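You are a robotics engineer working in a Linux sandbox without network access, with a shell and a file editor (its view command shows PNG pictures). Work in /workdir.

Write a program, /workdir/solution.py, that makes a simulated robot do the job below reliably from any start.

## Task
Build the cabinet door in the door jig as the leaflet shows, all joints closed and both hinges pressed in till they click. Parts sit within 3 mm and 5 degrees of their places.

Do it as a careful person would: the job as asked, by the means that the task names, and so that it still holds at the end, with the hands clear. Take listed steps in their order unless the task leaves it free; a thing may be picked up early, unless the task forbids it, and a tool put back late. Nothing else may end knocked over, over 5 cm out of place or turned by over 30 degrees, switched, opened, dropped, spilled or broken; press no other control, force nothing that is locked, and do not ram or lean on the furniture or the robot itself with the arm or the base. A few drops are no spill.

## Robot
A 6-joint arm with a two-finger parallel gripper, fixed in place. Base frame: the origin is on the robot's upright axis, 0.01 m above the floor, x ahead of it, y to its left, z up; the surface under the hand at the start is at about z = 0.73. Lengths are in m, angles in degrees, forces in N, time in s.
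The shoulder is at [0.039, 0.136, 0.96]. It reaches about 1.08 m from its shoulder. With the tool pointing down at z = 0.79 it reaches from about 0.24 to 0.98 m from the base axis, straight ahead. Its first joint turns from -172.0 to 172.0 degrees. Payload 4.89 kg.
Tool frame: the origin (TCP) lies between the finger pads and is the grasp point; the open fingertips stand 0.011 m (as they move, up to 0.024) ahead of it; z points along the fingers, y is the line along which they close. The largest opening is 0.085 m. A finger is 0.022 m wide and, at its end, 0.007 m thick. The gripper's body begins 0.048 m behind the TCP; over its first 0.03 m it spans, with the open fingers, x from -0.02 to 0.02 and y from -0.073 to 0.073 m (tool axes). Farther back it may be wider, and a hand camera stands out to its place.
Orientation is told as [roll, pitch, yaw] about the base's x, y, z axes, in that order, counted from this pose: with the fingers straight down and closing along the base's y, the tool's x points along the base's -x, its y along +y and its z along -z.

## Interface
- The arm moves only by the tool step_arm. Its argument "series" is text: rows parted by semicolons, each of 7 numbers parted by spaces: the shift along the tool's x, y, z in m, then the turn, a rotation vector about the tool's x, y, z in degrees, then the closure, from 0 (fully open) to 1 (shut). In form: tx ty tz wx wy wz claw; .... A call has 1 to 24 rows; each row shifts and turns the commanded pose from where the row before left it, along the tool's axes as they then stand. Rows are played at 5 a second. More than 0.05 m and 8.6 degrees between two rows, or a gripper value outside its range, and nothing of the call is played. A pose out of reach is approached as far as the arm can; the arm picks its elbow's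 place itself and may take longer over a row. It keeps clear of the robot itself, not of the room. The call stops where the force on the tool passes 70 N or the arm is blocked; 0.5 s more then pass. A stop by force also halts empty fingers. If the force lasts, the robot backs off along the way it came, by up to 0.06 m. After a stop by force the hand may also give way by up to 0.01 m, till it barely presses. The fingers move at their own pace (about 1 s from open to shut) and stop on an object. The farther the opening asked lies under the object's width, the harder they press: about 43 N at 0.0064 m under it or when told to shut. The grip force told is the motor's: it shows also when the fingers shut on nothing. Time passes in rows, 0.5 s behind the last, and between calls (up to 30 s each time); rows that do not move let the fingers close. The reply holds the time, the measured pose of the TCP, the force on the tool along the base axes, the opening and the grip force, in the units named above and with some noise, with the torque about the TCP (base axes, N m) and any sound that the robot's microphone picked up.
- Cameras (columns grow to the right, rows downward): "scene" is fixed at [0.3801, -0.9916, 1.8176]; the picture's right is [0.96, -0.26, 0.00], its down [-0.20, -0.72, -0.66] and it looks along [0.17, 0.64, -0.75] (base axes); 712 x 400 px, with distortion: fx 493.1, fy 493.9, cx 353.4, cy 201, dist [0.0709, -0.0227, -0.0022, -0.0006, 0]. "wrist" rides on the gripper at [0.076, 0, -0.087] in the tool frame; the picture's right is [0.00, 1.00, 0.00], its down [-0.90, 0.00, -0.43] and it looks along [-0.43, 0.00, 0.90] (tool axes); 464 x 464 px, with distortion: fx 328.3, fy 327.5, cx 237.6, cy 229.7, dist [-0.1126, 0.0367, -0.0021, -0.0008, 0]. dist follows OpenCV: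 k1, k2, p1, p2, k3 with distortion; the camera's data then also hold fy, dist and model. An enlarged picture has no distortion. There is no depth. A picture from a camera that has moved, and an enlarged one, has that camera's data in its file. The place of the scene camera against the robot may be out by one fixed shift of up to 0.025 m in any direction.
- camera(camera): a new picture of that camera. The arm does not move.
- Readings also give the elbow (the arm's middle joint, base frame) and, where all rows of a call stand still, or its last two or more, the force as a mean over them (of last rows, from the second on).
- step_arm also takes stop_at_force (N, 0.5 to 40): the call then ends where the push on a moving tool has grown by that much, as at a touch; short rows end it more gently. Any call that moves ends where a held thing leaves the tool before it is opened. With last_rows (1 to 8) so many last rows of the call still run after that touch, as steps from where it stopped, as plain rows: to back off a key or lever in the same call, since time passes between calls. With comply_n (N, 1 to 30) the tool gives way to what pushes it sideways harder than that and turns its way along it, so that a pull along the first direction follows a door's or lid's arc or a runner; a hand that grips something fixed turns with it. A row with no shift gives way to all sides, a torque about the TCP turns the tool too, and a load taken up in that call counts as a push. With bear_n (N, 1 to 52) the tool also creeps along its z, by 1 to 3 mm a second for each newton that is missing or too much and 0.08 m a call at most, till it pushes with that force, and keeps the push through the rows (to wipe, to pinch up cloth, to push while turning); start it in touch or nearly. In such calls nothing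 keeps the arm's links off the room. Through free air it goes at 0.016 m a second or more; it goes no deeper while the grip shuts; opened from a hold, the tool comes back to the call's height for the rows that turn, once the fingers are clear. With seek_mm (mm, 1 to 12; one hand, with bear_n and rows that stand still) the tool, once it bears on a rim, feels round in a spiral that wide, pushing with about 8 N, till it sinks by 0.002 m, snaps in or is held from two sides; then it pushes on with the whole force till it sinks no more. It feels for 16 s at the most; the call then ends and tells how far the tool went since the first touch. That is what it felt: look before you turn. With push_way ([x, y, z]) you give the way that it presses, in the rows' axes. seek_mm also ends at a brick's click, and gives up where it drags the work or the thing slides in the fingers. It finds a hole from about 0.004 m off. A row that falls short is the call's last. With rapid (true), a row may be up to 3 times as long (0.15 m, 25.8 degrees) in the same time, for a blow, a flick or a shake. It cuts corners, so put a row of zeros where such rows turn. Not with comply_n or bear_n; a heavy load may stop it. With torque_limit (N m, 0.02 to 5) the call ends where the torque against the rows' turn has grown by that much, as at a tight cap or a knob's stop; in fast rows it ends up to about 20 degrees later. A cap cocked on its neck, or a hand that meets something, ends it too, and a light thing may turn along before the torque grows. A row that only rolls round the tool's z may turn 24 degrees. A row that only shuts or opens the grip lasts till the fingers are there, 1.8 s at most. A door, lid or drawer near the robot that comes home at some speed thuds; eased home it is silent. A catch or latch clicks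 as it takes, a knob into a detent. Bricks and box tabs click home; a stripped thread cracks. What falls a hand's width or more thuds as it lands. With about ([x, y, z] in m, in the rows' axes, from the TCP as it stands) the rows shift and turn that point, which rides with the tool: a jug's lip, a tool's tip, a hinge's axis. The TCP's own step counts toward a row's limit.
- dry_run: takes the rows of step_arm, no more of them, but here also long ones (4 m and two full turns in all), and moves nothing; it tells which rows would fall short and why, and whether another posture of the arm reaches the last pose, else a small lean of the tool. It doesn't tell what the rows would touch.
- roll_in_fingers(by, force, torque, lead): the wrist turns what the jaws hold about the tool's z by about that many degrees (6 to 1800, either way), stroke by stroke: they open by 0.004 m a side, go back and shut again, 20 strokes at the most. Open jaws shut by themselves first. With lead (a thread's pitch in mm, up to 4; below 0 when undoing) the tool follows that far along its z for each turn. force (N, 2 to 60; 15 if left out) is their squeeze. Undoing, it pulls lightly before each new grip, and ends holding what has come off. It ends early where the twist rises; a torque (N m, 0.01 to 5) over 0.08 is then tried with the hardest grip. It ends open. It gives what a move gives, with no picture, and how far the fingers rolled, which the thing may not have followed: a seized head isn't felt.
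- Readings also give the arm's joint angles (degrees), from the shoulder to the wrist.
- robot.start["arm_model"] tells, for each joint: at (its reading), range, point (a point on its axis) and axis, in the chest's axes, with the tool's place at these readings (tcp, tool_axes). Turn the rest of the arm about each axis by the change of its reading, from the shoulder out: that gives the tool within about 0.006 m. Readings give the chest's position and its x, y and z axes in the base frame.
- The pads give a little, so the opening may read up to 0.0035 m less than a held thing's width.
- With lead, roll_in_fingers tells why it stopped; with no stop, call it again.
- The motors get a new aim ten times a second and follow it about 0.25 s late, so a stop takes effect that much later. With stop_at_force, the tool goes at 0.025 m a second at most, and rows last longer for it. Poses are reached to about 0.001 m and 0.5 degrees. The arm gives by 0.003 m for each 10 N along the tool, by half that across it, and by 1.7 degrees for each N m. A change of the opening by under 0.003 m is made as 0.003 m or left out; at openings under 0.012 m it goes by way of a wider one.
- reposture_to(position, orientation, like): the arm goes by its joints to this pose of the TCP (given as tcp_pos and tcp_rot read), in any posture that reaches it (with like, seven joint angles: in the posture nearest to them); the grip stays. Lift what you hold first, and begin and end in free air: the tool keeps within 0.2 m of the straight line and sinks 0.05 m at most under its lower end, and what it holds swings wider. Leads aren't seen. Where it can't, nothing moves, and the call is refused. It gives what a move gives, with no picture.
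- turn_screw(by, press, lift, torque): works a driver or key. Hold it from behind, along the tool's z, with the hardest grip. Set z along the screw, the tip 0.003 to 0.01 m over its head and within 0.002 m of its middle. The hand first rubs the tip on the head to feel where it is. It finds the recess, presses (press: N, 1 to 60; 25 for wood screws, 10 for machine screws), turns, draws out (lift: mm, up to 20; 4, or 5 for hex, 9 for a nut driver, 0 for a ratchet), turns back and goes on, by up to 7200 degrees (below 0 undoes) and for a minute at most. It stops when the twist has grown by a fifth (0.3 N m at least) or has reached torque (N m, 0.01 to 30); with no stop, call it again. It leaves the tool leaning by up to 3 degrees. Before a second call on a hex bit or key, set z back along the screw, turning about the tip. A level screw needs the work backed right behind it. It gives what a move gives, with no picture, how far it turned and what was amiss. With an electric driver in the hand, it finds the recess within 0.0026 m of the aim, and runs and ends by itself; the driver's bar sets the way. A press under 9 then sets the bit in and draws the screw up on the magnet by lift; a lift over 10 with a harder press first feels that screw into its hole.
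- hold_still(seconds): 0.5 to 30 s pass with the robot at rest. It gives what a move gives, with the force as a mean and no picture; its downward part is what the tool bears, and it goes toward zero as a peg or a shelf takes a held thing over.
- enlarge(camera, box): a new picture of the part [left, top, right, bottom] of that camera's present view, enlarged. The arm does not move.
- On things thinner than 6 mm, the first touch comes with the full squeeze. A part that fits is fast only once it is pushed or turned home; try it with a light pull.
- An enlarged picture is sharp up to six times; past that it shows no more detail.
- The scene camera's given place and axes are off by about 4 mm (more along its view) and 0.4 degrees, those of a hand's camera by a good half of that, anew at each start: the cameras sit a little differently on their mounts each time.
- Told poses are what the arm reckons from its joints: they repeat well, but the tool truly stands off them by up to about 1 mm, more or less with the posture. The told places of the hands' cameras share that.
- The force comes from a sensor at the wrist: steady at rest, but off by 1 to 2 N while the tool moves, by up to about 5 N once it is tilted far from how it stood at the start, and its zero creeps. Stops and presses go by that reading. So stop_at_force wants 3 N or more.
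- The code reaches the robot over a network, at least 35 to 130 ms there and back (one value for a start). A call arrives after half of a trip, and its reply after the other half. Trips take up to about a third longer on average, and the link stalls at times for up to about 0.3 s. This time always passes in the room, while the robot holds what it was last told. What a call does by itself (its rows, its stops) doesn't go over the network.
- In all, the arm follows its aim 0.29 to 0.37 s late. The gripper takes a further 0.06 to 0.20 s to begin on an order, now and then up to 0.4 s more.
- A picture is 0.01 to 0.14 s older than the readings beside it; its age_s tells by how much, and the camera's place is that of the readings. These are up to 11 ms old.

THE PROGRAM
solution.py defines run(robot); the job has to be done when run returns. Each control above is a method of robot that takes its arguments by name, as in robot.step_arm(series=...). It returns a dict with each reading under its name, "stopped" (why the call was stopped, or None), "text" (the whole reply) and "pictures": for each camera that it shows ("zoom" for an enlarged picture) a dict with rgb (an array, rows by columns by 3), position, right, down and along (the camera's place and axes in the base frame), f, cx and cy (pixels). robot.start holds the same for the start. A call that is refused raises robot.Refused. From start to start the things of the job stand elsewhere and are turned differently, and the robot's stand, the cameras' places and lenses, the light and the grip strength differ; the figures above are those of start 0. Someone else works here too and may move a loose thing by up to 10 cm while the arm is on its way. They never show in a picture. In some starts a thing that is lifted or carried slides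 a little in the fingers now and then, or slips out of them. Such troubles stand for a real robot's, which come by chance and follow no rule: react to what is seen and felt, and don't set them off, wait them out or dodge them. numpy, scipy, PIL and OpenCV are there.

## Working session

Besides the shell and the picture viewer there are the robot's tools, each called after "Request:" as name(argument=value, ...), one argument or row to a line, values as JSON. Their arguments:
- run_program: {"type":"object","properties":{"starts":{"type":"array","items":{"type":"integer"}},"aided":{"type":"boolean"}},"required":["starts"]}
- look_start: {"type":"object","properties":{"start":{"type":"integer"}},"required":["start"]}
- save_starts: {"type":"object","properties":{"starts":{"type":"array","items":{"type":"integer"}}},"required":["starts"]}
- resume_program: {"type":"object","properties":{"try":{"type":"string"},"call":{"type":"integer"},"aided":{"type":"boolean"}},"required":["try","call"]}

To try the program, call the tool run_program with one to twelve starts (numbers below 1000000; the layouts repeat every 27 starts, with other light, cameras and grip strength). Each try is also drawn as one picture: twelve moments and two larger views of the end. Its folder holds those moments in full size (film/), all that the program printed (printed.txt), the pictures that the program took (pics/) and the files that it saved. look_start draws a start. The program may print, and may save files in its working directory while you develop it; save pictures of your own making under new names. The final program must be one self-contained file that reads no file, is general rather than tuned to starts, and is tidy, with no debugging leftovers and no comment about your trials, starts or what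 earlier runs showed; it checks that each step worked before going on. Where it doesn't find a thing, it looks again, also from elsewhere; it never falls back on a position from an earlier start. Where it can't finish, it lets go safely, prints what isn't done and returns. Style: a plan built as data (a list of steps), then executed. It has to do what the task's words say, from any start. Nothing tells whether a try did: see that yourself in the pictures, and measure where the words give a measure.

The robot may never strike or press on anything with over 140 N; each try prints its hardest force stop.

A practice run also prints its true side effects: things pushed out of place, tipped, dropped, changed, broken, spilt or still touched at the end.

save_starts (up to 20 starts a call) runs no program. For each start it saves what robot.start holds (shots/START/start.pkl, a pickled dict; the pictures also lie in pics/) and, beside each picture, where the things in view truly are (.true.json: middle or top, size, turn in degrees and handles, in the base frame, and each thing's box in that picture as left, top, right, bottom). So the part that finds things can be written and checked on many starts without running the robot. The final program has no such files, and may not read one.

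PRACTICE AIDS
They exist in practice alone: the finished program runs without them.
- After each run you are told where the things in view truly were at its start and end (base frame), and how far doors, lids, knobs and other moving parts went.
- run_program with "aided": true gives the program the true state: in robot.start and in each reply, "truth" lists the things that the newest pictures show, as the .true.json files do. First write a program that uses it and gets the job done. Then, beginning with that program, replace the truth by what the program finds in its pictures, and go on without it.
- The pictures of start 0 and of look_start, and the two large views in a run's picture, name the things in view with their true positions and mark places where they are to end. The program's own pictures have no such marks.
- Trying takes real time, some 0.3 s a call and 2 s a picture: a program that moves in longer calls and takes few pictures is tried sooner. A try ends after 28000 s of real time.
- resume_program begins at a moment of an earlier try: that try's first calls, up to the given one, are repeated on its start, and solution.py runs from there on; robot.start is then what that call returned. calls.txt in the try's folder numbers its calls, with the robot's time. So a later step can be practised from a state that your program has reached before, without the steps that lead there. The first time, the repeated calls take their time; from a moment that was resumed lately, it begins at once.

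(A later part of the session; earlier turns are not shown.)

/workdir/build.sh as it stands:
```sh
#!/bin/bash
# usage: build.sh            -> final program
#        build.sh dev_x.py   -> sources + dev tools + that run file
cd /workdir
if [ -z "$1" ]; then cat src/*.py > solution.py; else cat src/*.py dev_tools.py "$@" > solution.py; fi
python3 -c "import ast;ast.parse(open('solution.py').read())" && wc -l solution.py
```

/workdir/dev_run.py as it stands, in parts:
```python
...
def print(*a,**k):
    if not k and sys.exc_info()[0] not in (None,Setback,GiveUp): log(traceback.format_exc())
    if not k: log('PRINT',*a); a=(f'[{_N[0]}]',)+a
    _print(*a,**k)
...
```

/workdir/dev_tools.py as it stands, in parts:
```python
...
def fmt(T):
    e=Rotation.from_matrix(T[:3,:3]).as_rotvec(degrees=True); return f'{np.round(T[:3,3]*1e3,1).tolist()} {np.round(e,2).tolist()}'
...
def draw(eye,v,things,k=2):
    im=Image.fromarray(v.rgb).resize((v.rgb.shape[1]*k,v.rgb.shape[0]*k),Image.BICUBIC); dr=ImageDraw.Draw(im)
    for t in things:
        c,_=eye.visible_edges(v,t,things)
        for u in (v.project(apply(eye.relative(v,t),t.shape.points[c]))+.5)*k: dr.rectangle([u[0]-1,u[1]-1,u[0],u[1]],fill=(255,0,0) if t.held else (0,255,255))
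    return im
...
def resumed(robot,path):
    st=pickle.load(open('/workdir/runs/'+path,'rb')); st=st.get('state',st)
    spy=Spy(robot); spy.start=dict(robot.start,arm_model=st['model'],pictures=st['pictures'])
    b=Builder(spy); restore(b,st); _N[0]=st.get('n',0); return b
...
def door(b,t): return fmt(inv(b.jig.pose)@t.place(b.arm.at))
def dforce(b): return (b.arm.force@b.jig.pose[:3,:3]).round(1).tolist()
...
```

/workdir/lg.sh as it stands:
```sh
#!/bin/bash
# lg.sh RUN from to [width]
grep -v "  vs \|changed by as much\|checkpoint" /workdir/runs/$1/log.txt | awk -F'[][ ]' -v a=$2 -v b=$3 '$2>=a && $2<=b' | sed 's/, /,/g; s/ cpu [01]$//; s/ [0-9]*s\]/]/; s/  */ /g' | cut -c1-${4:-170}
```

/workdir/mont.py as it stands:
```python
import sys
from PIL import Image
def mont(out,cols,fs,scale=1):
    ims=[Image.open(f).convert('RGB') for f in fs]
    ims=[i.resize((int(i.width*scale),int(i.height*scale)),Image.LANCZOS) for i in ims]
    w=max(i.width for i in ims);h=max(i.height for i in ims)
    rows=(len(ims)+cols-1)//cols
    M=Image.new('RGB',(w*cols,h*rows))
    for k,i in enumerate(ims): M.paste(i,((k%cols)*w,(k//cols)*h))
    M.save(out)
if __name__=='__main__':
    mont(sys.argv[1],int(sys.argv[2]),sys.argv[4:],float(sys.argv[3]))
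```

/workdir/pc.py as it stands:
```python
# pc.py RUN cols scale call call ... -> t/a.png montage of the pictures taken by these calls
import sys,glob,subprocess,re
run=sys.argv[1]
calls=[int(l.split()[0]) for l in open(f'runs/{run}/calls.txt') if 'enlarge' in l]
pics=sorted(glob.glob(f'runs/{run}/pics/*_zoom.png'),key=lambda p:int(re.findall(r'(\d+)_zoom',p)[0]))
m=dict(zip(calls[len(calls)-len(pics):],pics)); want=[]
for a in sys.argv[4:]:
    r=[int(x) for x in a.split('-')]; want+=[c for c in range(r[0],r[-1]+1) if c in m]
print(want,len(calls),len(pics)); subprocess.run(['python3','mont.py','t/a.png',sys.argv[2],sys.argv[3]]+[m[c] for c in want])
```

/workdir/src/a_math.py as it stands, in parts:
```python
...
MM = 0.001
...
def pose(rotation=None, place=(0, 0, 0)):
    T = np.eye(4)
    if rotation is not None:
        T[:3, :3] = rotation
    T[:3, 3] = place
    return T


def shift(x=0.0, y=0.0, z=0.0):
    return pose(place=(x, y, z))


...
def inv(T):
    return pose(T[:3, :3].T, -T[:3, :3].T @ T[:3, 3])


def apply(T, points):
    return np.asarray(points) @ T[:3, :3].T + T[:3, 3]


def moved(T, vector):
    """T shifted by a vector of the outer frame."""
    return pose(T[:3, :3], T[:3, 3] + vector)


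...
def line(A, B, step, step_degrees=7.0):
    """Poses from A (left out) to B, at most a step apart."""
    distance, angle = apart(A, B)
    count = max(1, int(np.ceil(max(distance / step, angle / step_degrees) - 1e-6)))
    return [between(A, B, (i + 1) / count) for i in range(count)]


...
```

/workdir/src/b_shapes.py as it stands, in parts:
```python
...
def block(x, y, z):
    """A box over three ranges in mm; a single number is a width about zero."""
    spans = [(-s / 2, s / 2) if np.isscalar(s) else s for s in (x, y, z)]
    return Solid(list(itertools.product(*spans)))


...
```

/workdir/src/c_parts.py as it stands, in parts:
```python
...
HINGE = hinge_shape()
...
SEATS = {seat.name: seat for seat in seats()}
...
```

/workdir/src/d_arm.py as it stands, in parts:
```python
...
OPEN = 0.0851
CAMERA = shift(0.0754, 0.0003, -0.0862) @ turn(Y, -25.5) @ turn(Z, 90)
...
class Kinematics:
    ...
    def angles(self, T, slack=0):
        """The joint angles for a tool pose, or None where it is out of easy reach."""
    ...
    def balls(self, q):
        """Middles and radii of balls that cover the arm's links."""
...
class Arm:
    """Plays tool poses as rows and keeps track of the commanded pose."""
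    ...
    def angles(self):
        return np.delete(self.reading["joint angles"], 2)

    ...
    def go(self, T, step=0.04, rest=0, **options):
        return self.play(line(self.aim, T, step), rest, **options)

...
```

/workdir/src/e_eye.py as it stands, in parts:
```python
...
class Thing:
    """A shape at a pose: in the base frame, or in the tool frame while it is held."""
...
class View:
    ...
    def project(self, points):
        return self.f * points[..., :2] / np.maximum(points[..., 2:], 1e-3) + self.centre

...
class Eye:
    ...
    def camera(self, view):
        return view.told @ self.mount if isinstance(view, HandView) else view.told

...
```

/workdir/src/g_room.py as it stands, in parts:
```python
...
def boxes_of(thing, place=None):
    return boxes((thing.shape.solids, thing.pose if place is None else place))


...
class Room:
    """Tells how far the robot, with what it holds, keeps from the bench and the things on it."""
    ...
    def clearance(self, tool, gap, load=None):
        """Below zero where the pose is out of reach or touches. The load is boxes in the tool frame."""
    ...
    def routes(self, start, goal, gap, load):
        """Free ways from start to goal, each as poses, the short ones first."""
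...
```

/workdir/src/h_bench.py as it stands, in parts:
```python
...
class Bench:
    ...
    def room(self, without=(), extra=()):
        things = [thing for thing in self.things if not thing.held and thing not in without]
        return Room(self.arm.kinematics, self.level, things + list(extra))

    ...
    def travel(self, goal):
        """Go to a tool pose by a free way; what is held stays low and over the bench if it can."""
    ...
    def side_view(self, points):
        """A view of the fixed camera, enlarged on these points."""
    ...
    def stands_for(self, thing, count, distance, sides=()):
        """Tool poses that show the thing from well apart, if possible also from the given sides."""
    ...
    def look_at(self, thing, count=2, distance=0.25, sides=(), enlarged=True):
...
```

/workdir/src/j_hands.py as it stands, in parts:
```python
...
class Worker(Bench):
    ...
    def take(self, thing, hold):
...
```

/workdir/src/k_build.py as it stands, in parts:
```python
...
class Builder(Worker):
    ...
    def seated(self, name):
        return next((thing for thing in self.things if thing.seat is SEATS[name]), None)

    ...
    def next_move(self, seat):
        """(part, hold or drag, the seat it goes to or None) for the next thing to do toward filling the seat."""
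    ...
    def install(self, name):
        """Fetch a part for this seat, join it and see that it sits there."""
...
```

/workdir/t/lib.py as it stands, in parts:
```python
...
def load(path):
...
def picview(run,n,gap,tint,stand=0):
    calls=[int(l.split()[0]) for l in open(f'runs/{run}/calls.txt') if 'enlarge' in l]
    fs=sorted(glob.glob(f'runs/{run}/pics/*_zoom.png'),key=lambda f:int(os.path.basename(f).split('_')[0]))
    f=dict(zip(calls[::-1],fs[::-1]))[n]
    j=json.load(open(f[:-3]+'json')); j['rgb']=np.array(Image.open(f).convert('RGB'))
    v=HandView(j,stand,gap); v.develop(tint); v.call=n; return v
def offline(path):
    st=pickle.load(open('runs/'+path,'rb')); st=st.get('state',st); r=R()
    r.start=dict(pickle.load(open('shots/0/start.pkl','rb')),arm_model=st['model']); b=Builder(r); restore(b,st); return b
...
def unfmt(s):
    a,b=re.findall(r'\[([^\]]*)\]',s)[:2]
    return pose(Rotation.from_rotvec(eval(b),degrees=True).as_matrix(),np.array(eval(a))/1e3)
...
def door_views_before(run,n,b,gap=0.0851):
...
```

View /workdir/t/a.png

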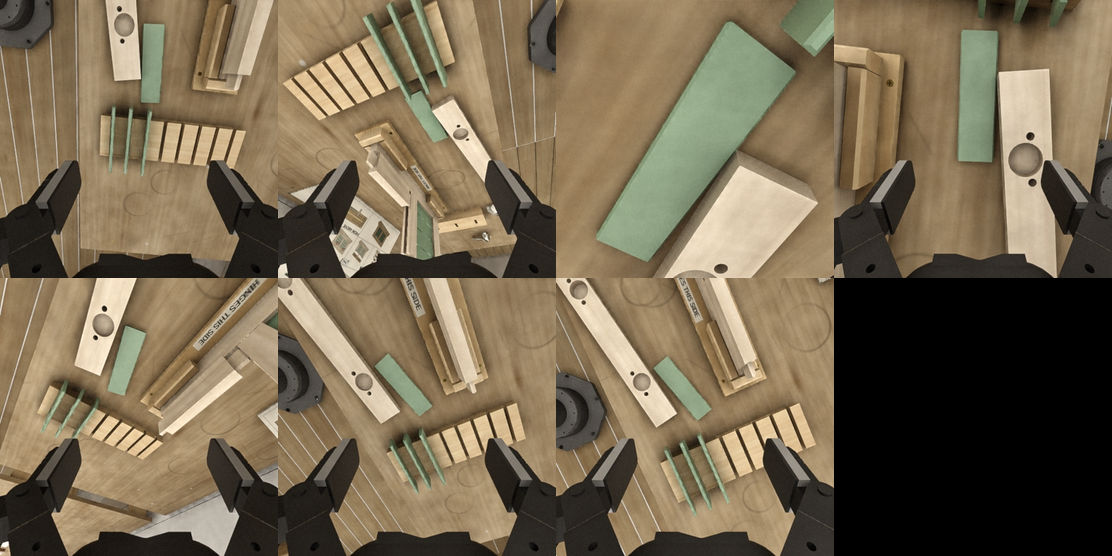

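```bash
cd /workdir && cat > /tmp/q.py <<'EOF'
exec(open('/workdir/t/sim.py').read())
b=offline('033_start35/rec754.pkl'); seat=SEATS['right slat 1']; rail=b.seated('right rail'); b.arm.opening=OPEN
t=b.things[-1]; t.pose=unfmt('[706.1,-330.7,749.9] [-70.26,-67.9,67.94]')
p,h,s=b.next_move(seat); print(h.cost,fmt(h.grip.tool))
R=Room(b.arm.kinematics,0,[rail]); P=Arm.play
def play(a,poses,**k):
    print([round(R.clearance(T,a.gap)*1e3) for T in poses]); return P(a,poses)
Arm.play=play
b.take(p,h); b.travel(moved(b.jig.pose@seat.pose,Z*(seat.stroke+25)*MM)@inv(p.pose)); tr=b.arm.track
print(fmt(inv(b.jig.pose)@tr[5]@p.pose),R.clearance(tr[7]@shift(z=-.03),.052),fmt(inv(b.jig.pose)@tr[7]))
st=pickle.load(open('runs/033_start35/ck777.pkl','rb')); b.things.remove(p); b.arm.aim=st['aim']; b.arm.opening=0; b.arm.w=0; print(R.clearance(st['aim'],0))
b.look_at(Thing(HINGE,shift(*st['extra']['last_seen'][:2],b.level+.02)),5,.36) if 0 else [b.travel(min(b.stands_for(Thing(HINGE,shift(*st['extra']['last_seen'][:2],b.level+.02)),5,.36),key=lambda T:np.abs(b.arm.kinematics.angles(T)-b.arm.angles).max()))]
EOF
python3 /tmp/q.py
```

```text
4.08 [38.0, -21.7, 0.0] [0.0, 127.28, 127.28]
[50, 50, 50, 50, 50, 50, 50, 50, 50, 50, 50, 50, 50, 50, 50, 50, 50, 50, 50, 50, 50, 50, 48, 48, 48, 48, 47, 47, 47, 47]
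[48, 48, 48, 48, 48, 48, 48]
[50, 50, 50, 50, 50, 50, 50, 50, 50, 50, 50, 50, 50, 50, 44, 32, 20, 22, 23, 23]
[143.2, -189.5, 113.5] [-78.17, -2.68, -2.33] 0.05 [171.2, -168.8, 154.9] [4.83, 170.83, 35.96]
0.05
[50, 50, 50, 50, 50, 50, 50, 50, 50]
```

```bash
cd /workdir && cat > /tmp/q.py <<'EOF'
exec(open('/workdir/t/sim.py').read())
b=offline('033_start35/rec754.pkl'); seat=SEATS['right slat 1']; rail=b.seated('right rail'); b.arm.opening=OPEN
t=b.things[-1]; t.pose=unfmt('[706.1,-330.7,749.9] [-70.26,-67.9,67.94]')
p,h,s=b.next_move(seat); print(door(b,rail))
R=Room(b.arm.kinematics,0,[rail])
b.take(p,h); J=inv(b.jig.pose)
for w in itertools.islice(b.room().routes(b.arm.aim,moved(b.jig.pose@seat.pose,Z*(seat.stroke+25)*MM)@inv(p.pose),b.arm.gap,boxes_of(p)),12):
    print(len(w)+2,fmt(J@w[4]@p.pose),min(round(R.clearance(T,.04)*1e3) for T in w))
st=pickle.load(open('runs/033_start35/ck777.pkl','rb')); print(fmt(J@st['aim']),(J@st['aim'])[:3,2],apply(J,st['extra']['last_seen']))
EOF
python3 /tmp/q.py; ls runs/033_start35/ | head -5; sed -n '/^77[1-9] /p' runs/033_start35/calls.txt | head -0; grep -n "^\[77[0-9]\|^\[76[0-9]" runs/033_start35/log.txt | cut -c1-200
```

```text
[170.4, -0.9, 122.1] [0.1, 0.21, 179.9]
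19 [155.0, -76.4, 134.2] [-58.85, -0.52, -7.45] 23
19 [167.8, -96.7, 140.0] [-71.38, -1.72, -4.42] 13
20 [148.8, -108.4, 126.2] [-59.01, 0.74, -7.44] 23
20 [143.2, -189.5, 113.5] [-78.17, -2.68, -2.33] 20
21 [157.1, -79.6, 153.0] [-60.83, -0.7, -7.09] 23
21 [168.3, -97.6, 152.8] [-71.88, -1.77, -4.26] 23
20 [181.0, -118.8, 198.6] [-84.27, -3.06, 0.62] 15
22 [146.4, -114.3, 161.6] [-58.07, 1.17, -7.61] 23
22 [189.8, -49.6, 138.3] [-58.07, 1.17, -7.61] 19
22 [164.3, -116.0, 149.0] [-71.72, -0.85, -4.28] 23
22 [142.7, -187.3, 124.2] [-77.36, -2.61, -2.66] 23
22 [143.5, -240.7, 197.0] [-89.89, -3.64, 3.51] 20
[172.4, -97.3, 175.5] [9.93, 161.11, 63.92] [ 0.145  0.675 -0.724] [ 0.137 -0.08   0.158]
calls.txt
ck1132.pkl
ck1364.pkl
ck1427.pkl
ck1456.pkl
318:[760 1251s]   refresh slat [706.1, -330.7, 749.9] [-70.26, -67.9, 67.94] [0.1, -0.7, 0.9] cpu 0
319:[760 1254s]   next_move slat seat=True cost 4.1 grip [38.0, -21.7, 0.0] [0.0, 127.28, 127.28] open 58 rock 0 cpu 2
320:[770 1264s]   touch_down tip -0.3 F [0.1 0.1 0.5] cpu 0
321:[772 1268s]   take gap 39.7/39.5 cpu 0
322:[773 1273s] DROP slat [155.1, -80.0, 106.0] [-60.12, -0.92, -7.37] row 6 of 17
323:[777 1276s] PRINT fit the right slat 1: the slat slipped out of the fingers
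324:[777 1276s] checkpoint 777 recover
```

```bash
cd /workdir && ls runs/033_start35/film | tr '\n' ' '; ls runs/033_start35/pics | grep -c .png;  ls runs/033_start35/pics | grep -v zoom | head -5; python3 pc.py 033_start35 3 0.8 752 754 756 760 762 779
```

```text
00_0s.png 01_53s.png 02_124s.png 03_200s.png 04_335s.png 05_525s.png 06_729s.png 07_1011s.png 08_1267s.png 09_1583s.png 10_1885s.png 11_2242s.png 911
000_scene.json
000_scene.png
000_wrist.json
000_wrist.png
[752, 754, 756, 760] 909 909
```

View /workdir/t/a.png

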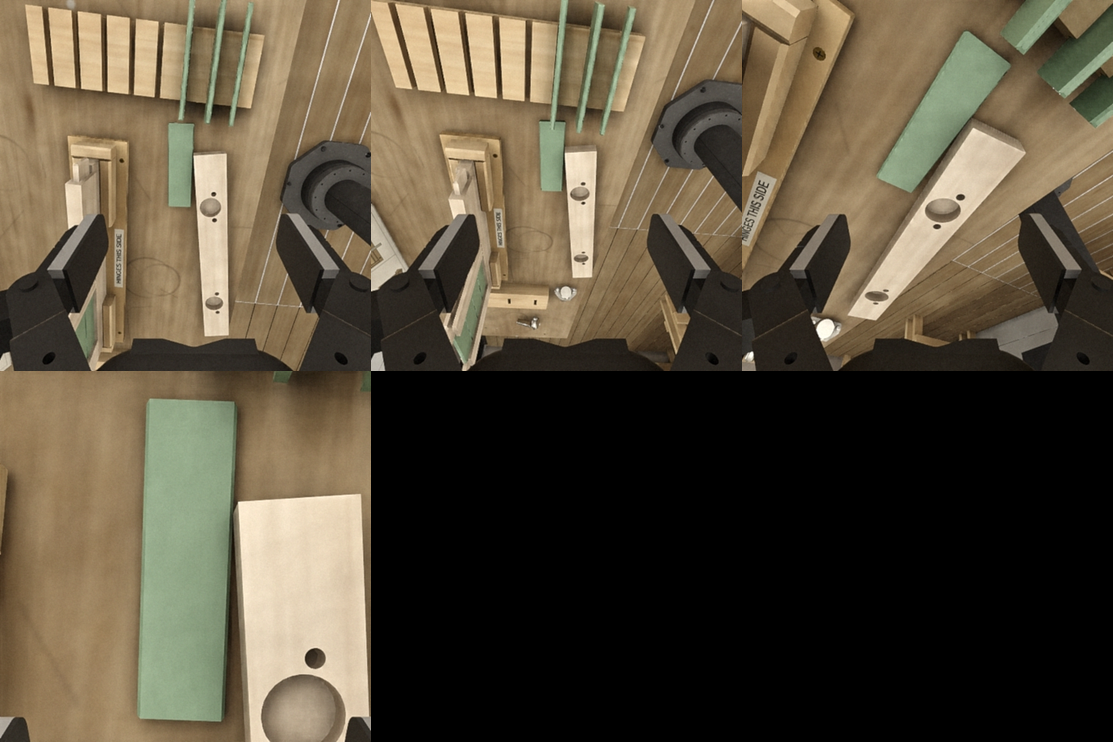

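```bash
cd /workdir && sed -n '/^7[5-8][0-9] /p' runs/033_start35/calls.txt | awk '{printf "%s:%s:%s ",$1,$2,substr($4,1,1)}'; echo; cat > /tmp/q.py <<'EOF'
exec(open('/workdir/t/sim.py').read())
b=offline('033_start35/rec754.pkl'); seat=SEATS['right slat 1']; rail=b.seated('right rail'); b.arm.opening=OPEN
t=b.things[-1]; J=inv(b.jig.pose)
R=Room(b.arm.kinematics,0,[rail]); P=Arm.play
def play(a,poses,**k):
    w=[a.aim]+list(poses); f=[T for x,y in zip(w,w[1:]) for T in line(x,y,.005,1)]; c=[R.clearance(T,a.gap) for T in f]; i=int(np.argmin(c))
    print(len(poses),'min %.0f'%(c[i]*1e3),fmt(J@f[i]),a.kinematics.angles(poses[-1],20).round()); return P(a,poses)
Arm.play=play
b.look_at(t,2,.2); t.pose=unfmt('[706.1,-330.7,749.9] [-70.26,-67.9,67.94]')
p,h,s=b.next_move(seat); b.take(p,h); print('after')
st=pickle.load(open('runs/033_start35/ck777.pkl','rb')); b.things.remove(p); b.arm.aim=st['aim']; b.arm.opening=0; b.arm.w=0
b.look_at(Thing(HINGE,shift(*st['extra']['last_seen'][:2],b.level+.02)),5,.36)
EOF
python3 /tmp/q.py; python3 mont.py t/a.png 2 1 runs/033_start35/film/06_729s.png runs/033_start35/film/07_1011s.png
```

```text
750:931.6:e 751:934.0:s 752:934.1:e 753:935.9:s 754:936.0:e 755:959.7:s 756:959.8:e 757:959.9:e 758:962.7:s 759:962.7:e 760:962.9:e 761:970.3:s 762:972.4:s 763:972.5:e 764:973.4:s 765:976.3:s 766:977.4:s 767:978.7:s 768:980.0:s 769:981.3:s 770:982.6:s 771:984.7:s 772:986.8:s 773:989.6:s 774:990.9:s 775:991.8:s 776:992.9:s 777:994.8:s 778:996.1:s 779:999.1:s 780:1001.4:s 781:1001.5:e 782:1003.7:s 783:1003.8:e 784:1006.3:s 785:1006.4:e 786:1008.2:s 787:1008.3:e 788:1011.5:s 789:1011.6:e 
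6 min 28 [208.3, -122.1, 122.3] [167.4, 49.05, -21.91] [ -40.   46.   64.   96.   85. -160.]
8 min 29 [173.0, -124.0, 87.7] [167.84, 43.87, -6.18] [ -27.   37.   93.  140.  110. -119.]
29 min 42 [215.0, -125.6, 73.0] [-33.29, 174.8, -0.79] [-40.  43.  77. 120.  90.  52.]
7 min 48 [224.7, -125.8, 13.7] [-7.15, 179.78, 0.09] [-40.  44.  77. 121.  90.  52.]
after
9 min 50 [171.5, -96.8, 176.2] [8.99, 161.28, 62.94] [-29.  24.  84. 121.  98.  31.]
2 min 50 [98.4, -124.7, 259.2] [-51.76, 157.32, 6.82] [-29.  24.  84. 121.  98.  31.]
5 min 50 [98.0, -123.3, 259.3] [-50.41, 157.8, 6.63] [-24.  32.  70. 108. 104.  65.]
7 min 38 [129.5, -81.1, 262.6] [13.91, 174.91, 1.87] [-36.  38.  55.  93.  85.  83.]
3 min 50 [175.7, -82.6, 270.5] [-35.54, -170.52, -1.66] [-47.  39.  56.  89.  69.  71.]
10 min 34 [117.7, -13.7, 260.1] [74.56, 149.43, -10.16] [-25.  60.  15.  67. 102. 126.]
```

```bash
cd /workdir && python3 pc.py 033_start35 3 0.8 759 763 781; python3 mont.py t/b.png 2 0.7 runs/033_start35/film/06_729s.png runs/033_start35/film/07_1011s.png; python3 -c "
from PIL import Image
a=Image.open('t/a.png');b=Image.open('t/b.png');S=Image.new('RGB',(max(a.width,b.width),a.height+b.height));S.paste(a,(0,0));S.paste(b,(0,a.height));S.save('t/a.png');print(S.size)"
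```

```text
[759, 763, 781] 909 909
(1113, 651)
```

View /workdir/t/a.png

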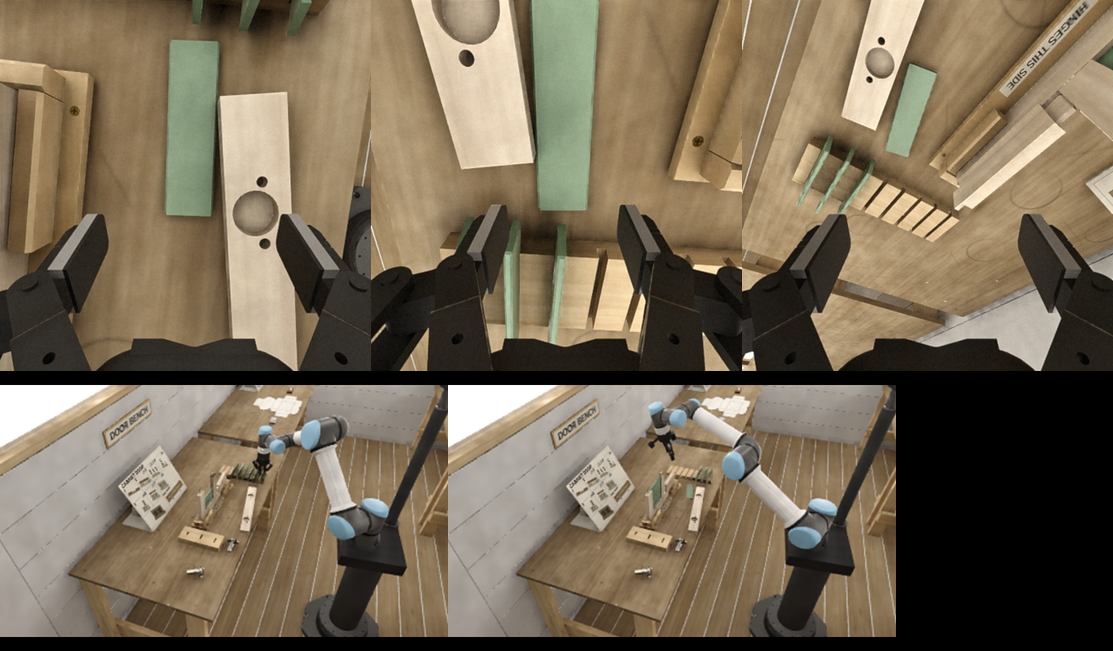

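```bash
cd /workdir && cat > solution.py <<'EOF'
def run(robot):
    r=robot.camera(camera="scene")
    print([(t['centre'],t['tilt']) for t in r['truth'] if t['name']=='end rail'])
EOF
./lg.sh 033_start36 810 1100 150 | grep -v "door \[\|stops so far\|touch_down\|groove\|feed\|true \|held" | awk 'NR<=16'; echo; ./lg.sh 033_start40 1860 1975 150 | grep -v "door \[\|stops so far\|touch_down\|groove\|feed\|true \|held" | awk 'NR<=5||NR>12&&NR<24'; echo; ./lg.sh 033_start40 780 1010 150 | grep "lower\|DROP\|take\|next_m" | head -8
```

```text
[810] take gap 5.9/6.0
[811] DROP slat [114.7,-4.5,307.7] [0.22,0.17,0.07] row 11 of 15
[814] PRINT fit the right slat 3: the slat slipped out of the fingers
[820] joined right slat 3 False home 0.14 else 0.04
[824] joined right slat 3 False home 0.14 else 0.17
[828] joined right slat 3 False home 0.14 else 0.03
[828] PRINT fit the right slat 3: the slat is not in its seat
[840] find_missing [] [('slat',[-0.4,0.3,1.2])] cpu 11
[840] find_missing [] [('slat',[-0.4,0.3,1.2])]
[840] next_move slat seat=True cost 1.4 grip [0.0,-21.7,0.0] [0.0,127.28,127.28] open 58 rock 0
[846] refresh slat [602.7,-186.7,741.5] [-66.74,77.5,-74.99] [0.7,0.3,0.5]
[846] next_move slat seat=True cost 1.4 grip [0.0,-21.7,0.0] [0.0,127.28,127.28] open 58 rock 0
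[858] take gap 39.7/39.5
[873] line_up goal [-0.3,-0.1,0.7] [0.05,-0.02,0.46] at [-0.5,-0.1,101.9] [0.44,0.14,0.27] cpu 2
[875] lower True [81.9,-0.0,177.7] [0.44,0.14,0.27] [1.4,-0.4,-2.2] cpu 2
[882] joined right slat 3 True home 1.00 else 0.80

[1862] press False [-104.8,-25.1,224.7] [-3.78,0.43,-0.22] [1.0,-0.1,-1.0]
[1863] DROP cup hinge [-315.8,-116.1,151.4] [-2.53,11.34,81.26] row 15 of 30
[1864] ! heard: thud [-0.4,-1.3,0.1] 0.03
[1865] ! heard: thud,thud [-0.5,-1.5,-0.2] 0.03
[1866] PRINT fit the left hinge: the cup hinge slipped out of the fingers
[1898] next_move cup hinge seat=True cost 3.5 grip [0.0,-39.2,26.0] [-110.4,110.4,29.58] open 36 rock 0
[1905] refresh cup hinge [660.3,195.0,758.6] [16.55,0.34,1.4] [0.9,1.2,1.0]
[1905] next_move cup hinge seat=True cost 3.5 grip [0.0,-39.2,26.0] [-110.4,110.4,29.58] open 36 rock 0
[1912] take gap 18.0/17.5
[1929] line_up goal [-0.1,-0.0,1.0] [-3.35,0.16,-0.05] at [0.5,-15.8,0.8] [-3.53,-0.06,-0.13] cpu 3
[1937] ! heard: snap [-26.2,1.1,3.0] 0.018
[1943] press True [-104.4,-9.0,222.4] [0.27,0.11,0.17] [-1.0,-0.5,4.6] cpu 3
[1950] joined left hinge True home 0.59 else 0.41
[1950] inspect left hinge None None
[1950] STEP fit the right hinge t=2591
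[1950] next_move cup hinge seat=True cost 0.0 grip [0.0,-44.2,24.4] [-100.84,-100.84,-41.77] open 36 rock 0

[788] lower False [82.6,-0.3,240.2] [0.2,0.34,-0.32] [0.2,-0.5,0.0]
[808] lower False [83.1,-1.8,239.8] [-0.24,0.1,-0.62] [-0.2,-0.5,0.1]
[837] lower False [82.6,1.3,240.2] [0.15,0.74,0.08] [-0.4,-0.5,0.2] cpu 2
[867] lower False [85.2,-0.2,239.8] [-0.13,0.22,0.19] [-0.1,-0.1,0.4] cpu 2
[889] lower False [81.2,0.7,240.3] [0.04,0.12,-0.2] [0.1,-0.8,-0.2]
[907] lower False [82.9,-2.1,240.7] [0.04,0.22,-0.02] [-0.1,-0.2,-0.0]
[927] lower False [82.8,3.3,240.0] [-0.07,0.12,-0.22] [-0.4,-0.3,-0.4]
[988] next_move slat seat=True cost 0.0 grip [0.0,0.0,28.0] [0.0,180.0,0.0] open 24 rock 0
```

Request:
resume_program(
  try="033_start35",
  call=772,
  aided=true,
)

```text
start 35: the program ran to its end; ended at 987 s after 1 calls; force stops 0; side effects: cd slat is still touched; picture: runs/034_start35/film.png
truly, at the start (base frame, m): plain stile middle [0.751, -0.147, 0.771], turned -96.0 degrees; end rail middle [0.737, 0.329, 0.755], turned 4.0 degrees; end rail middle [0.912, 0.318, 0.755], turned 26.0 degrees; center rail middle [0.684, 0.077, 0.755], turned 89.0 degrees; door slat middle [0.623, -0.469, 0.775], turned -96.0 degrees; door slat middle [0.659, -0.474, 0.775], turned -96.0 degrees; door slat middle [0.694, -0.479, 0.775], turned -96.0 degrees; door slat middle [0.73, -0.481, 0.775], turned -96.0 degrees; door slat middle [0.766, -0.488, 0.775], turned -96.0 degrees; door slat middle [0.802, -0.488, 0.775], turned -96.0 degrees; door slat middle [0.837, -0.495, 0.775], turned -96.0 degrees; door slat middle [0.873, -0.501, 0.775], turned -96.0 degrees; hinge stile middle [0.647, -0.161, 0.755], turned -86.0 degrees; cup hinge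 middle [0.805, 0.356, 0.756], turned 99.0 degrees; cup hinge middle [0.68, 0.151, 0.756], turned 175.0 degrees
truly, at the end (base frame, m): plain stile middle [0.855, -0.159, 0.783], turned -96.0 degrees; end rail middle [0.836, -0.271, 0.833], turned -8.0 degrees; end rail middle [0.874, 0.011, 0.88], turned -96.0 degrees; center rail middle [0.855, -0.159, 0.88], turned -96.0 degrees; door slat middle [0.625, -0.47, 0.775], turned -96.0 degrees; door slat middle [0.659, -0.474, 0.775], turned -96.0 degrees; door slat middle [0.695, -0.479, 0.775], turned -96.0 degrees; door slat middle [0.705, -0.33, 0.801], turned -92.0 degrees; door slat middle [0.865, -0.077, 0.938], turned -96.0 degrees; door slat middle [0.864, -0.077, 0.898], turned -97.0 degrees; door slat middle [0.865, -0.076, 0.859], turned -96.0 degrees; door slat middle [0.864, -0.076, 0.819], turned -96.0 degrees; hinge stile middle [0.647, -0.161, 0.755], turned -86.0 degrees; cup hinge middle [0.805, 0.356, 0.756], turned 99.0 degrees; cup hinge middle [0.68, 0.151, 0.756], turned 175.0 degrees; slat block middle [0.749, -0.484, 0.757], turned -96.0 degrees
[([0.836, -0.271, 0.833], 90), ([0.874, 0.011, 0.88], 180)]
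```

Request:
resume_program(
  try="033_start35",
  call=760,
  aided=true,
)

```text
start 35: the program ran to its end; ended at 963 s after 1 calls; force stops 0; side effects: none; picture: runs/035_start35/film.png
truly, at the start (base frame, m): plain stile middle [0.751, -0.147, 0.771], turned -96.0 degrees; end rail middle [0.737, 0.329, 0.755], turned 4.0 degrees; end rail middle [0.912, 0.318, 0.755], turned 26.0 degrees; center rail middle [0.684, 0.077, 0.755], turned 89.0 degrees; door slat middle [0.623, -0.469, 0.775], turned -96.0 degrees; door slat middle [0.659, -0.474, 0.775], turned -96.0 degrees; door slat middle [0.694, -0.479, 0.775], turned -96.0 degrees; door slat middle [0.73, -0.481, 0.775], turned -96.0 degrees; door slat middle [0.766, -0.488, 0.775], turned -96.0 degrees; door slat middle [0.802, -0.488, 0.775], turned -96.0 degrees; door slat middle [0.837, -0.495, 0.775], turned -96.0 degrees; door slat middle [0.873, -0.501, 0.775], turned -96.0 degrees; hinge stile middle [0.647, -0.161, 0.755], turned -86.0 degrees; cup hinge middle [0.805, 0.356, 0.756], turned 99.0 degrees; cup hinge middle [0.68, 0.151, 0.756], turned 175.0 degrees
truly, at the end (base frame, m): plain stile middle [0.855, -0.159, 0.783], turned -96.0 degrees; end rail middle [0.836, -0.271, 0.833], turned -8.0 degrees; end rail middle [0.874, 0.011, 0.88], turned -96.0 degrees; center rail middle [0.855, -0.159, 0.88], turned -96.0 degrees; door slat middle [0.625, -0.47, 0.775], turned -96.0 degrees; door slat middle [0.659, -0.474, 0.775], turned -96.0 degrees; door slat middle [0.695, -0.479, 0.775], turned -96.0 degrees; door slat middle [0.706, -0.33, 0.749], turned -92.0 degrees; door slat middle [0.865, -0.077, 0.938], turned -96.0 degrees; door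 slat middle [0.864, -0.077, 0.898], turned -97.0 degrees; door slat middle [0.865, -0.076, 0.859], turned -96.0 degrees; door slat middle [0.864, -0.076, 0.819], turned -96.0 degrees; hinge stile middle [0.647, -0.161, 0.755], turned -86.0 degrees; cup hinge middle [0.805, 0.356, 0.756], turned 99.0 degrees; cup hinge middle [0.68, 0.151, 0.756], turned 175.0 degrees; slat block middle [0.749, -0.484, 0.757], turned -96.0 degrees
[([0.836, -0.271, 0.833], 90), ([0.874, 0.011, 0.88], 180)]
```

```bash
cd /workdir && cat > /tmp/q.py <<'EOF'
exec(open('/workdir/t/sim.py').read())
b=offline('033_start35/rec754.pkl'); seat=SEATS['right slat 1']; rail=b.seated('right rail'); b.arm.opening=OPEN
t=b.things[-1]; J=inv(b.jig.pose)
T={n:picview('033_start35',n,OPEN,b.tint).tool for n in (754,756,759,763)}
R=Room(b.arm.kinematics,0,[rail])
for n,m in ((754,756),(756,759),(759,763)):
    b.arm.aim=T[n]; b.travel(T[m]); print(m,fmt(J@T[m]),len(b.arm.track))
    for x in b.arm.track[::1+len(b.arm.track)//12]: print('   ',round(R.clearance(x,OPEN)*1e3),((J@x)[:3,3]*1e3).round(),((J@x@CAMERA)[:3,3]*1e3).round(),b.arm.kinematics.angles(x).round())
EOF
python3 /tmp/q.py
```

```text
756 [189.2, -127.9, 103.4] [164.96, 54.89, -21.75] 6
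    50 [ 305. -122.  228.] [ 398. -101.  292.] [ -48.   50.   40.   77.   81. -145.]
    50 [ 280. -118.  197.] [370. -88. 262.] [ -46.   49.   46.   82.   82. -148.]
    46 [ 252. -117.  167.] [339. -78. 231.] [ -44.   48.   52.   86.   83. -152.]
    35 [ 224. -120.  137.] [306. -73. 201.] [ -42.   47.   57.   91.   84. -156.]
    30 [ 199. -125.  113.] [277. -71. 177.] [ -40.   46.   62.   95.   85. -159.]
    33 [ 189. -128.  103.] [265. -71. 167.] [ -40.   46.   64.   96.   85. -161.]
759 [122.8, -136.6, 82.4] [-175.08, -10.44, -34.28] 8
    31 [ 182. -126.   95.] [255. -73. 165.] [ -38.   45.   68.  102.   88. -155.]
    30 [ 174. -125.   88.] [243. -77. 165.] [ -36.   44.   72.  108.   92. -149.]
    30 [ 165. -125.   82.] [230. -83. 167.] [ -34.   42.   76.  114.   95. -144.]
    32 [ 157. -125.   79.] [216. -90. 171.] [ -33.   41.   80.  120.   98. -138.]
    39 [ 148. -127.   78.] [201. -99. 175.] [ -31.   40.   83.  126.  101. -133.]
    42 [ 138. -130.   78.] [ 185. -111.  181.] [ -29.   39.   87.  132.  105. -127.]
    50 [ 128. -134.   81.] [ 169. -125.  187.] [ -28.   38.   91.  138.  108. -122.]
    50 [ 123. -137.   82.] [ 160. -132.  191.] [ -27.   37.   93.  141.  110. -119.]
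763 [224.1, -126.4, 73.1] [7.74, -179.67, -0.1] 31
    50 [ 126. -135.   84.] [ 165. -139.  191.] [ -27.   37.   92.  140.  109. -113.]
    48 [ 137. -132.   88.] [ 177. -159.  192.] [-29.  37.  90. 137. 107. -95.]
    49 [ 148. -129.   92.] [ 181. -178.  191.] [-30.  38.  88. 134. 105. -77.]
    50 [ 159. -127.   97.] [ 178. -192.  190.] [-31.  38.  86. 131. 103. -59.]
    50 [ 170. -126.  103.] [ 170. -200.  191.] [-33.  38.  84. 128. 101. -41.]
    50 [ 181. -125.  110.] [ 159. -200.  194.] [-34.  38.  82. 125.  99. -23.]
    50 [ 191. -125.  117.] [ 149. -193.  199.] [-36.  38.  80. 122.  96.  -5.]
    49 [ 202. -125.  124.] [ 143. -179.  206.] [-37.  39.  78. 119.  94.  12.]
    40 [ 212. -125.  133.] [ 141. -159.  216.] [-39.  39.  76. 116.  92.  30.]
    44 [ 222. -126.  142.] [ 147. -137.  227.] [-40.  39.  74. 113.  90.  48.]
    44 [ 224. -126.   73.] [ 149. -133.  160.] [-40.  43.  77. 120.  90.  51.]
```

```bash
cd /workdir && cat > /tmp/q.py <<'EOF'
exec(open('/workdir/t/lib.py').read())
b=offline('033_start35/rec754.pkl')
pickle.dump({n:picview('033_start35',n,OPEN,b.tint).tool for n in (754,756,759,763)},open('t/T.pkl','wb'))
EOF
python3 /tmp/q.py; cat > dev_x.py <<'EOF'
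def run(robot):
    b=resumed(robot,'033_start35/rec754.pkl'); T=pickle.load(open('/workdir/t/T.pkl','rb')); rail=b.seated('right rail')
    def show():
        b.side_view(apply(b.jig.pose,block((50,350),(-200,50),(0,330)).corners)); r=robot.camera(camera='scene')
        print([(apply(inv(b.jig.pose),t['centre'])*1e3).round().tolist() for t in r['truth'] if t['name']=='end rail'][0],dforce(b))
    show()
    for n in (756,759):
        for P in next(b.room().routes(b.arm.aim,T[n],OPEN,None))[1::2]:
            b.arm.go(P,rest=2); show()
EOF
./build.sh dev_x.py
```

```text
2347 solution.py
```

Request:
resume_program(
  try="033_start35",
  call=754,
  aided=true,
)

```text
start 35: the program ran to its end; ended at 949 s after 23 calls; force stops 0; side effects: none; picture: runs/036_start35/film.png
truly, at the start (base frame, m): plain stile middle [0.751, -0.147, 0.771], turned -96.0 degrees; end rail middle [0.737, 0.329, 0.755], turned 4.0 degrees; end rail middle [0.912, 0.318, 0.755], turned 26.0 degrees; center rail middle [0.684, 0.077, 0.755], turned 89.0 degrees; door slat middle [0.623, -0.469, 0.775], turned -96.0 degrees; door slat middle [0.659, -0.474, 0.775], turned -96.0 degrees; door slat middle [0.694, -0.479, 0.775], turned -96.0 degrees; door slat middle [0.73, -0.481, 0.775], turned -96.0 degrees; door slat middle [0.766, -0.488, 0.775], turned -96.0 degrees; door slat middle [0.802, -0.488, 0.775], turned -96.0 degrees; door slat middle [0.837, -0.495, 0.775], turned -96.0 degrees; door slat middle [0.873, -0.501, 0.775], turned -96.0 degrees; hinge stile middle [0.647, -0.161, 0.755], turned -86.0 degrees; cup hinge middle [0.805, 0.356, 0.756], turned 99.0 degrees; cup hinge middle [0.68, 0.151, 0.756], turned 175.0 degrees
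truly, at the end (base frame, m): plain stile middle [0.855, -0.159, 0.783], turned -96.0 degrees; end rail middle [0.836, -0.271, 0.833], turned -8.0 degrees; end rail middle [0.874, 0.011, 0.88], turned -96.0 degrees; center rail middle [0.855, -0.159, 0.88], turned -96.0 degrees; door slat middle [0.625, -0.47, 0.775], turned -96.0 degrees; door slat middle [0.659, -0.474, 0.775], turned -96.0 degrees; door slat middle [0.695, -0.479, 0.775], turned -96.0 degrees; door slat middle [0.706, -0.33, 0.749], turned -92.0 degrees; door slat middle [0.865, -0.077, 0.938], turned -96.0 degrees; door slat middle [0.864, -0.077, 0.898], turned -97.0 degrees; door slat middle [0.865, -0.076, 0.859], turned -96.0 degrees; door slat middle [0.864, -0.076, 0.819], turned -96.0 degrees; hinge stile middle [0.647, -0.161, 0.755], turned -86.0 degrees; cup hinge middle [0.805, 0.356, 0.756], turned 99.0 degrees; cup hinge middle [0.68, 0.151, 0.756], turned 175.0 degrees; slat block middle [0.749, -0.484, 0.757], turned -96.0 degrees
[113.0, -6.0, 75.0] [-0.4, 0.9, -0.2]
[113.0, -6.0, 75.0] [-0.1, 1.0, -0.4]
[113.0, -6.0, 75.0] [-0.2, 0.6, -0.1]
[113.0, -6.0, 75.0] [-0.2, 0.4, 0.1]
[113.0, -6.0, 75.0] [0.1, -0.1, -0.2]
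[113.0, -6.0, 75.0] [0.0, -0.0, 0.4]
[113.0, -6.0, 75.0] [0.4, -0.4, -0.2]
[113.0, -6.0, 75.0] [0.1, -0.8, -0.1]
```

```bash
cd /workdir && ./lg.sh 033_start35 373 742 110 | grep "joined\|refresh\|take\|DROP\|lower\| door " | sed 's/side \[[^]]*\]//' | awk '{printf "%s %s; ",$1,$2}'; grep " door " runs/033_start35/log.txt | awk -F'[][ ]' '$2>=373 && $2<=742' | sed 's/ [0-9]*s\].*side \[[^]]*\]/]/; s/, /,/g' | cut -c1-90 | awk 'NR%2'; python3 pc.py 033_start35 6 0.4 375 378 389 392 395 398 634 636 638 640 642 644
```

```text
[373] door; [373] joined; [379] refresh; [401] refresh; [407] take; [415] door; [424] door; [427] lower; [434] door; [434] joined; [434] true; [440] refresh; [447] take; [455] door; [464] door; [467] lower; [474] door; [482] door; [490] door; [499] door; [502] lower; [509] door; [518] door; [521] lower; [528] door; [537] door; [540] lower; [547] door; [556] door; [565] door; [568] lower; [575] door; [584] door; [587] lower; [594] door; [594] joined; [594] true; [594] true; [600] refresh; [622] refresh; [628] take; [629] DROP; [650] refresh; [656] take; [663] door; [670] door; [678] door; [681] lower; [688] door; [688] joined; [688] true; [688] true; [688] true; [694] refresh; [700] take; [708] door; [717] door; [719] lower; [726] door; [726] joined; [726] true; [726] true; [726] true; [726] true; [732] refresh; [738] take; [739] DROP; [373] [[-0.6,-0.4,0.0],[-0.8,-0.1,-0.1],[-0.3,-0.3,0.0]]
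[424] [[-0.5,-0.3,-0.0],[-0.2,-0.2,-0.1],[-0.3,-0.1,-0.1],[-0.2,-0.3,-0.0]]
[434 773s]    true door slat [-84.9,-0.5,61.1] -96.0 0
[464] [[1.0,-0.3,-0.2],[-1.0,-0.3,0.1],[0.4,1.0,0.1],[-1.8,0.2,0.1]]
[482] [[0.1,-0.4,-0.1],[-0.3,-0.3,-0.1],[0.1,1.0,-0.0],[-1.4,0.1,0.3]]
[499] [[0.6,-0.2,-0.1],[-0.3,0.0,-0.1],[-0.7,-0.9,0.1],[-1.6,0.3,0.3]]
[518] [[-0.0,-0.5,-0.0],[-0.9,-0.3,0.0],[0.4,0.2,-0.0],[-1.8,0.2,0.3]]
[537] [[0.3,-0.3,-0.1],[-0.9,-0.3,-0.0],[1.4,-0.5,0.1],[-2.3,0.1,0.3]]
[556] [[0.3,-0.3,-0.2],[-0.7,-0.4,-0.0],[1.3,1.5,0.1],[-1.6,0.1,0.1]]
[575] [[-0.3,-0.5,-0.1],[-0.6,-0.3,-0.0],[1.3,1.1,0.2],[-0.1,-0.2,-0.2]]
[594] [[-0.7,-0.4,-0.2],[-1.1,-0.1,0.1],[-0.0,-0.0,-0.0],[-0.3,0.3,-0.1]]
[594 967s]    true door slat [-83.9,-0.4,61.1] -96.0 0
[670] [[-0.0,-0.3,-0.1],[-1.2,-0.4,0.1],[-0.3,-0.7,-0.3],[-1.2,-0.0,0.1]]
[688] [[-0.5,-0.5,-0.1],[-0.8,-0.3,-0.0],[-0.4,-1.0,0.0],[-0.4,0.3,-0.3]]
[688 1104s]    true door slat [-84.0,0.6,101.1] -96.0 0
[708] [[0.8,-0.2,-0.2],[-0.9,-0.3,-0.0],[2.2,1.3,-0.0],[-1.1,-0.1,0.4]]
[726] [[-0.2,-0.5,-0.0],[-0.9,-0.2,-0.1],[0.4,-0.9,0.1],[-0.5,0.3,-0.2]]
[726 1158s]    true door slat [-82.9,-0.3,140.1] -97.0 0
[726 1158s]    true door slat [-83.9,-0.4,61.1] -96.0 0
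[375, 378, 392, 395, 398, 636, 638, 640, 642, 644] 909 909
```

View /workdir/t/a.png

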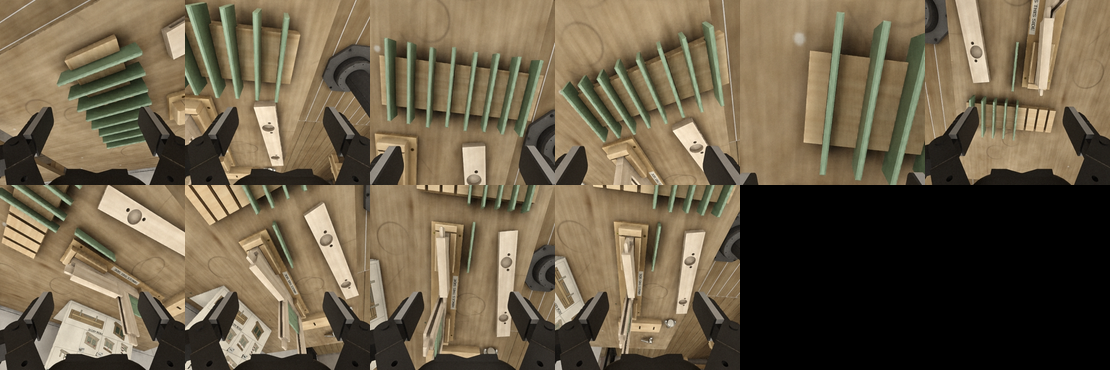

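```bash
cd /workdir && python3 pc.py 033_start35 3 0.5 415 434 455; cat > /tmp/q.py <<'EOF'
exec(open('/workdir/t/sim.py').read())
b=offline('033_start35/ck434.pkl'); seat=SEATS['left slat 2']; rail=b.seated('right rail'); b.arm.opening=OPEN; J=inv(b.jig.pose)
R=Room(b.arm.kinematics,0,[rail]); P=Arm.play
def play(a,poses,**k):
    w=[a.aim]+list(poses); t=b.held; print(len(w),[round(R.clearance(T,a.gap,t and boxes_of(t))*1e3) for T in w])
    if t and len(w)>10 or min(R.clearance(T,a.gap) for T in w)<.04: print([((J@T)[:3,3]*1e3).round().astype(int).tolist() for T in w])
    return P(a,poses)
Arm.play=play
b.install(seat.name)
EOF
python3 /tmp/q.py | sed 's/, /,/g' | cut -c1-600
```

```text
[415, 434, 455] 909 909
17 [50,50,50,50,50,50,50,50,50,50,50,50,50,50,50,50,50]
15 [50,50,50,50,50,50,50,50,50,50,50,50,50,50,50]
25 [50,50,50,50,50,50,50,50,50,50,50,50,50,50,50,50,50,50,50,50,50,50,44,45,44]
8 [44,44,44,44,44,44,44,44]
20 [44,39,50,50,50,50,37,39,41,50,48,39,50,50,50,50,50,50,50,50]
[[336,-39,102],[331,-49,108],[322,-69,119],[307,-99,135],[293,-129,152],[259,-117,171],[226,-106,189],[193,-94,207],[159,-83,226],[126,-72,244],[93,-60,262],[59,-49,281],[26,-37,299],[-7,-26,317],[-41,-14,336],[-74,-3,354],[-82,0,359],[-82,0,324],[-82,0,301],[-82,0,289]]
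3 [50,50,50]
6 [50,50,50,50,50,50]
```

View /workdir/t/a.png

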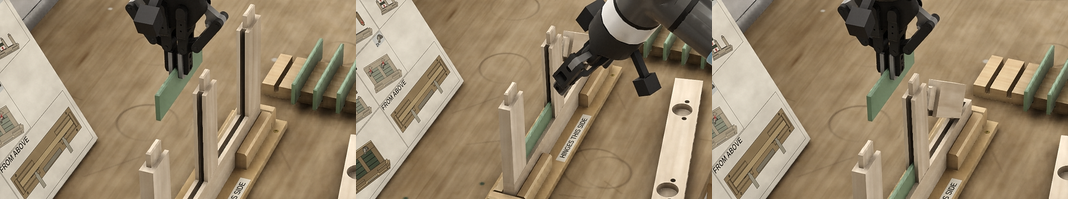

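```bash
cd /workdir && sed -n '/^4[23][0-9] /p' runs/033_start35/calls.txt | awk '{printf "%s:%s:%s ",$1,$2,substr($4,1,1)}'; echo; cat > /tmp/q.py <<'EOF'
exec(open('/workdir/t/sim.py').read())
b=offline('033_start35/ck434.pkl'); rail=b.seated('right rail'); J=inv(b.jig.pose); K=b.arm.kinematics
R=Room(K,0,[rail]); T=b.arm.aim; print(fmt(J@T),K.angles(T),R.clearance(T,OPEN))
V=door_views_before('033_start35',434,b); v=V[-1]; im=draw(b.eye,v,[rail],1); dr=ImageDraw.Draw(im)
for m,r in zip(*K.balls(K.angles(T))):
    l=apply(inv(v.told),m); u=v.project(l); q=r*v.f/l[2]; dr.ellipse([u[0]-q,u[1]-q,u[0]+q,u[1]+q],outline=(255,0,0))
im.save('t/a.png')
b.arm.aim=picview('033_start35',421,OPEN,b.tint).tool; b.arm.aim=moved(b.arm.aim,Z*(-.18+.05)); b.arm.opening=.018; print(fmt(J@b.arm.aim)); b.travel(T)
for x in b.arm.track[::2]: print(round(R.clearance(x,.018)*1e3),((J@x)[:3,3]*1e3).round(),K.angles(x).round())
EOF
python3 /tmp/q.py; ./lg.sh 033_start35 424 434 170 | grep "lower\|feed\|!"
```

```text
420:561.7:e 421:561.8:e 422:561.9:e 423:562.0:e 424:562.1:e 425:568.0:s 426:571.1:s 427:572.2:s 428:573.7:s 429:575.8:s 430:579.9:s 431:581.9:s 432:582.0:e 433:582.1:e 434:582.2:e 435:587.3:s 436:587.4:e 437:587.5:e 438:591.5:s 439:591.6:e 
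[-124.9, -98.1, 235.3] [-82.97, 126.7, 23.85] [ -9.081  22.887  98.401 151.604 100.895  17.948] 0.05
[-83.5, 0.2, 139.6] [0.24, -178.96, -1.58]
50 [-87.  -3. 153.] [-15.  46.  61. 109.  90.  76.]
50 [-94. -13. 180.] [-14.  41.  66. 115.  92.  66.]
50 [-101.  -26.  210.] [-13.  36.  72. 121.  94.  55.]
50 [-109.  -45.  242.] [-12.  31.  79. 128.  96.  44.]
50 [-117.  -67.  272.] [-10.  25.  85. 134.  98.  32.]
50 [-124.  -93.  301.] [ -9.  20.  92. 141. 101.  20.]
50 [-125.  -98.  270.] [ -9.  21.  96. 147. 101.  18.]
[426] feed True [864.2,-76.5,898.8] [134.13,119.9,2.22] F [0.2 0.2 0.2] T [0. 0.06 0. ]
[427] lower True [-83.3,-0.2,112.1] [0.14,0.28,-0.06] [-0.8,0.3,-0.1] cpu 3
```

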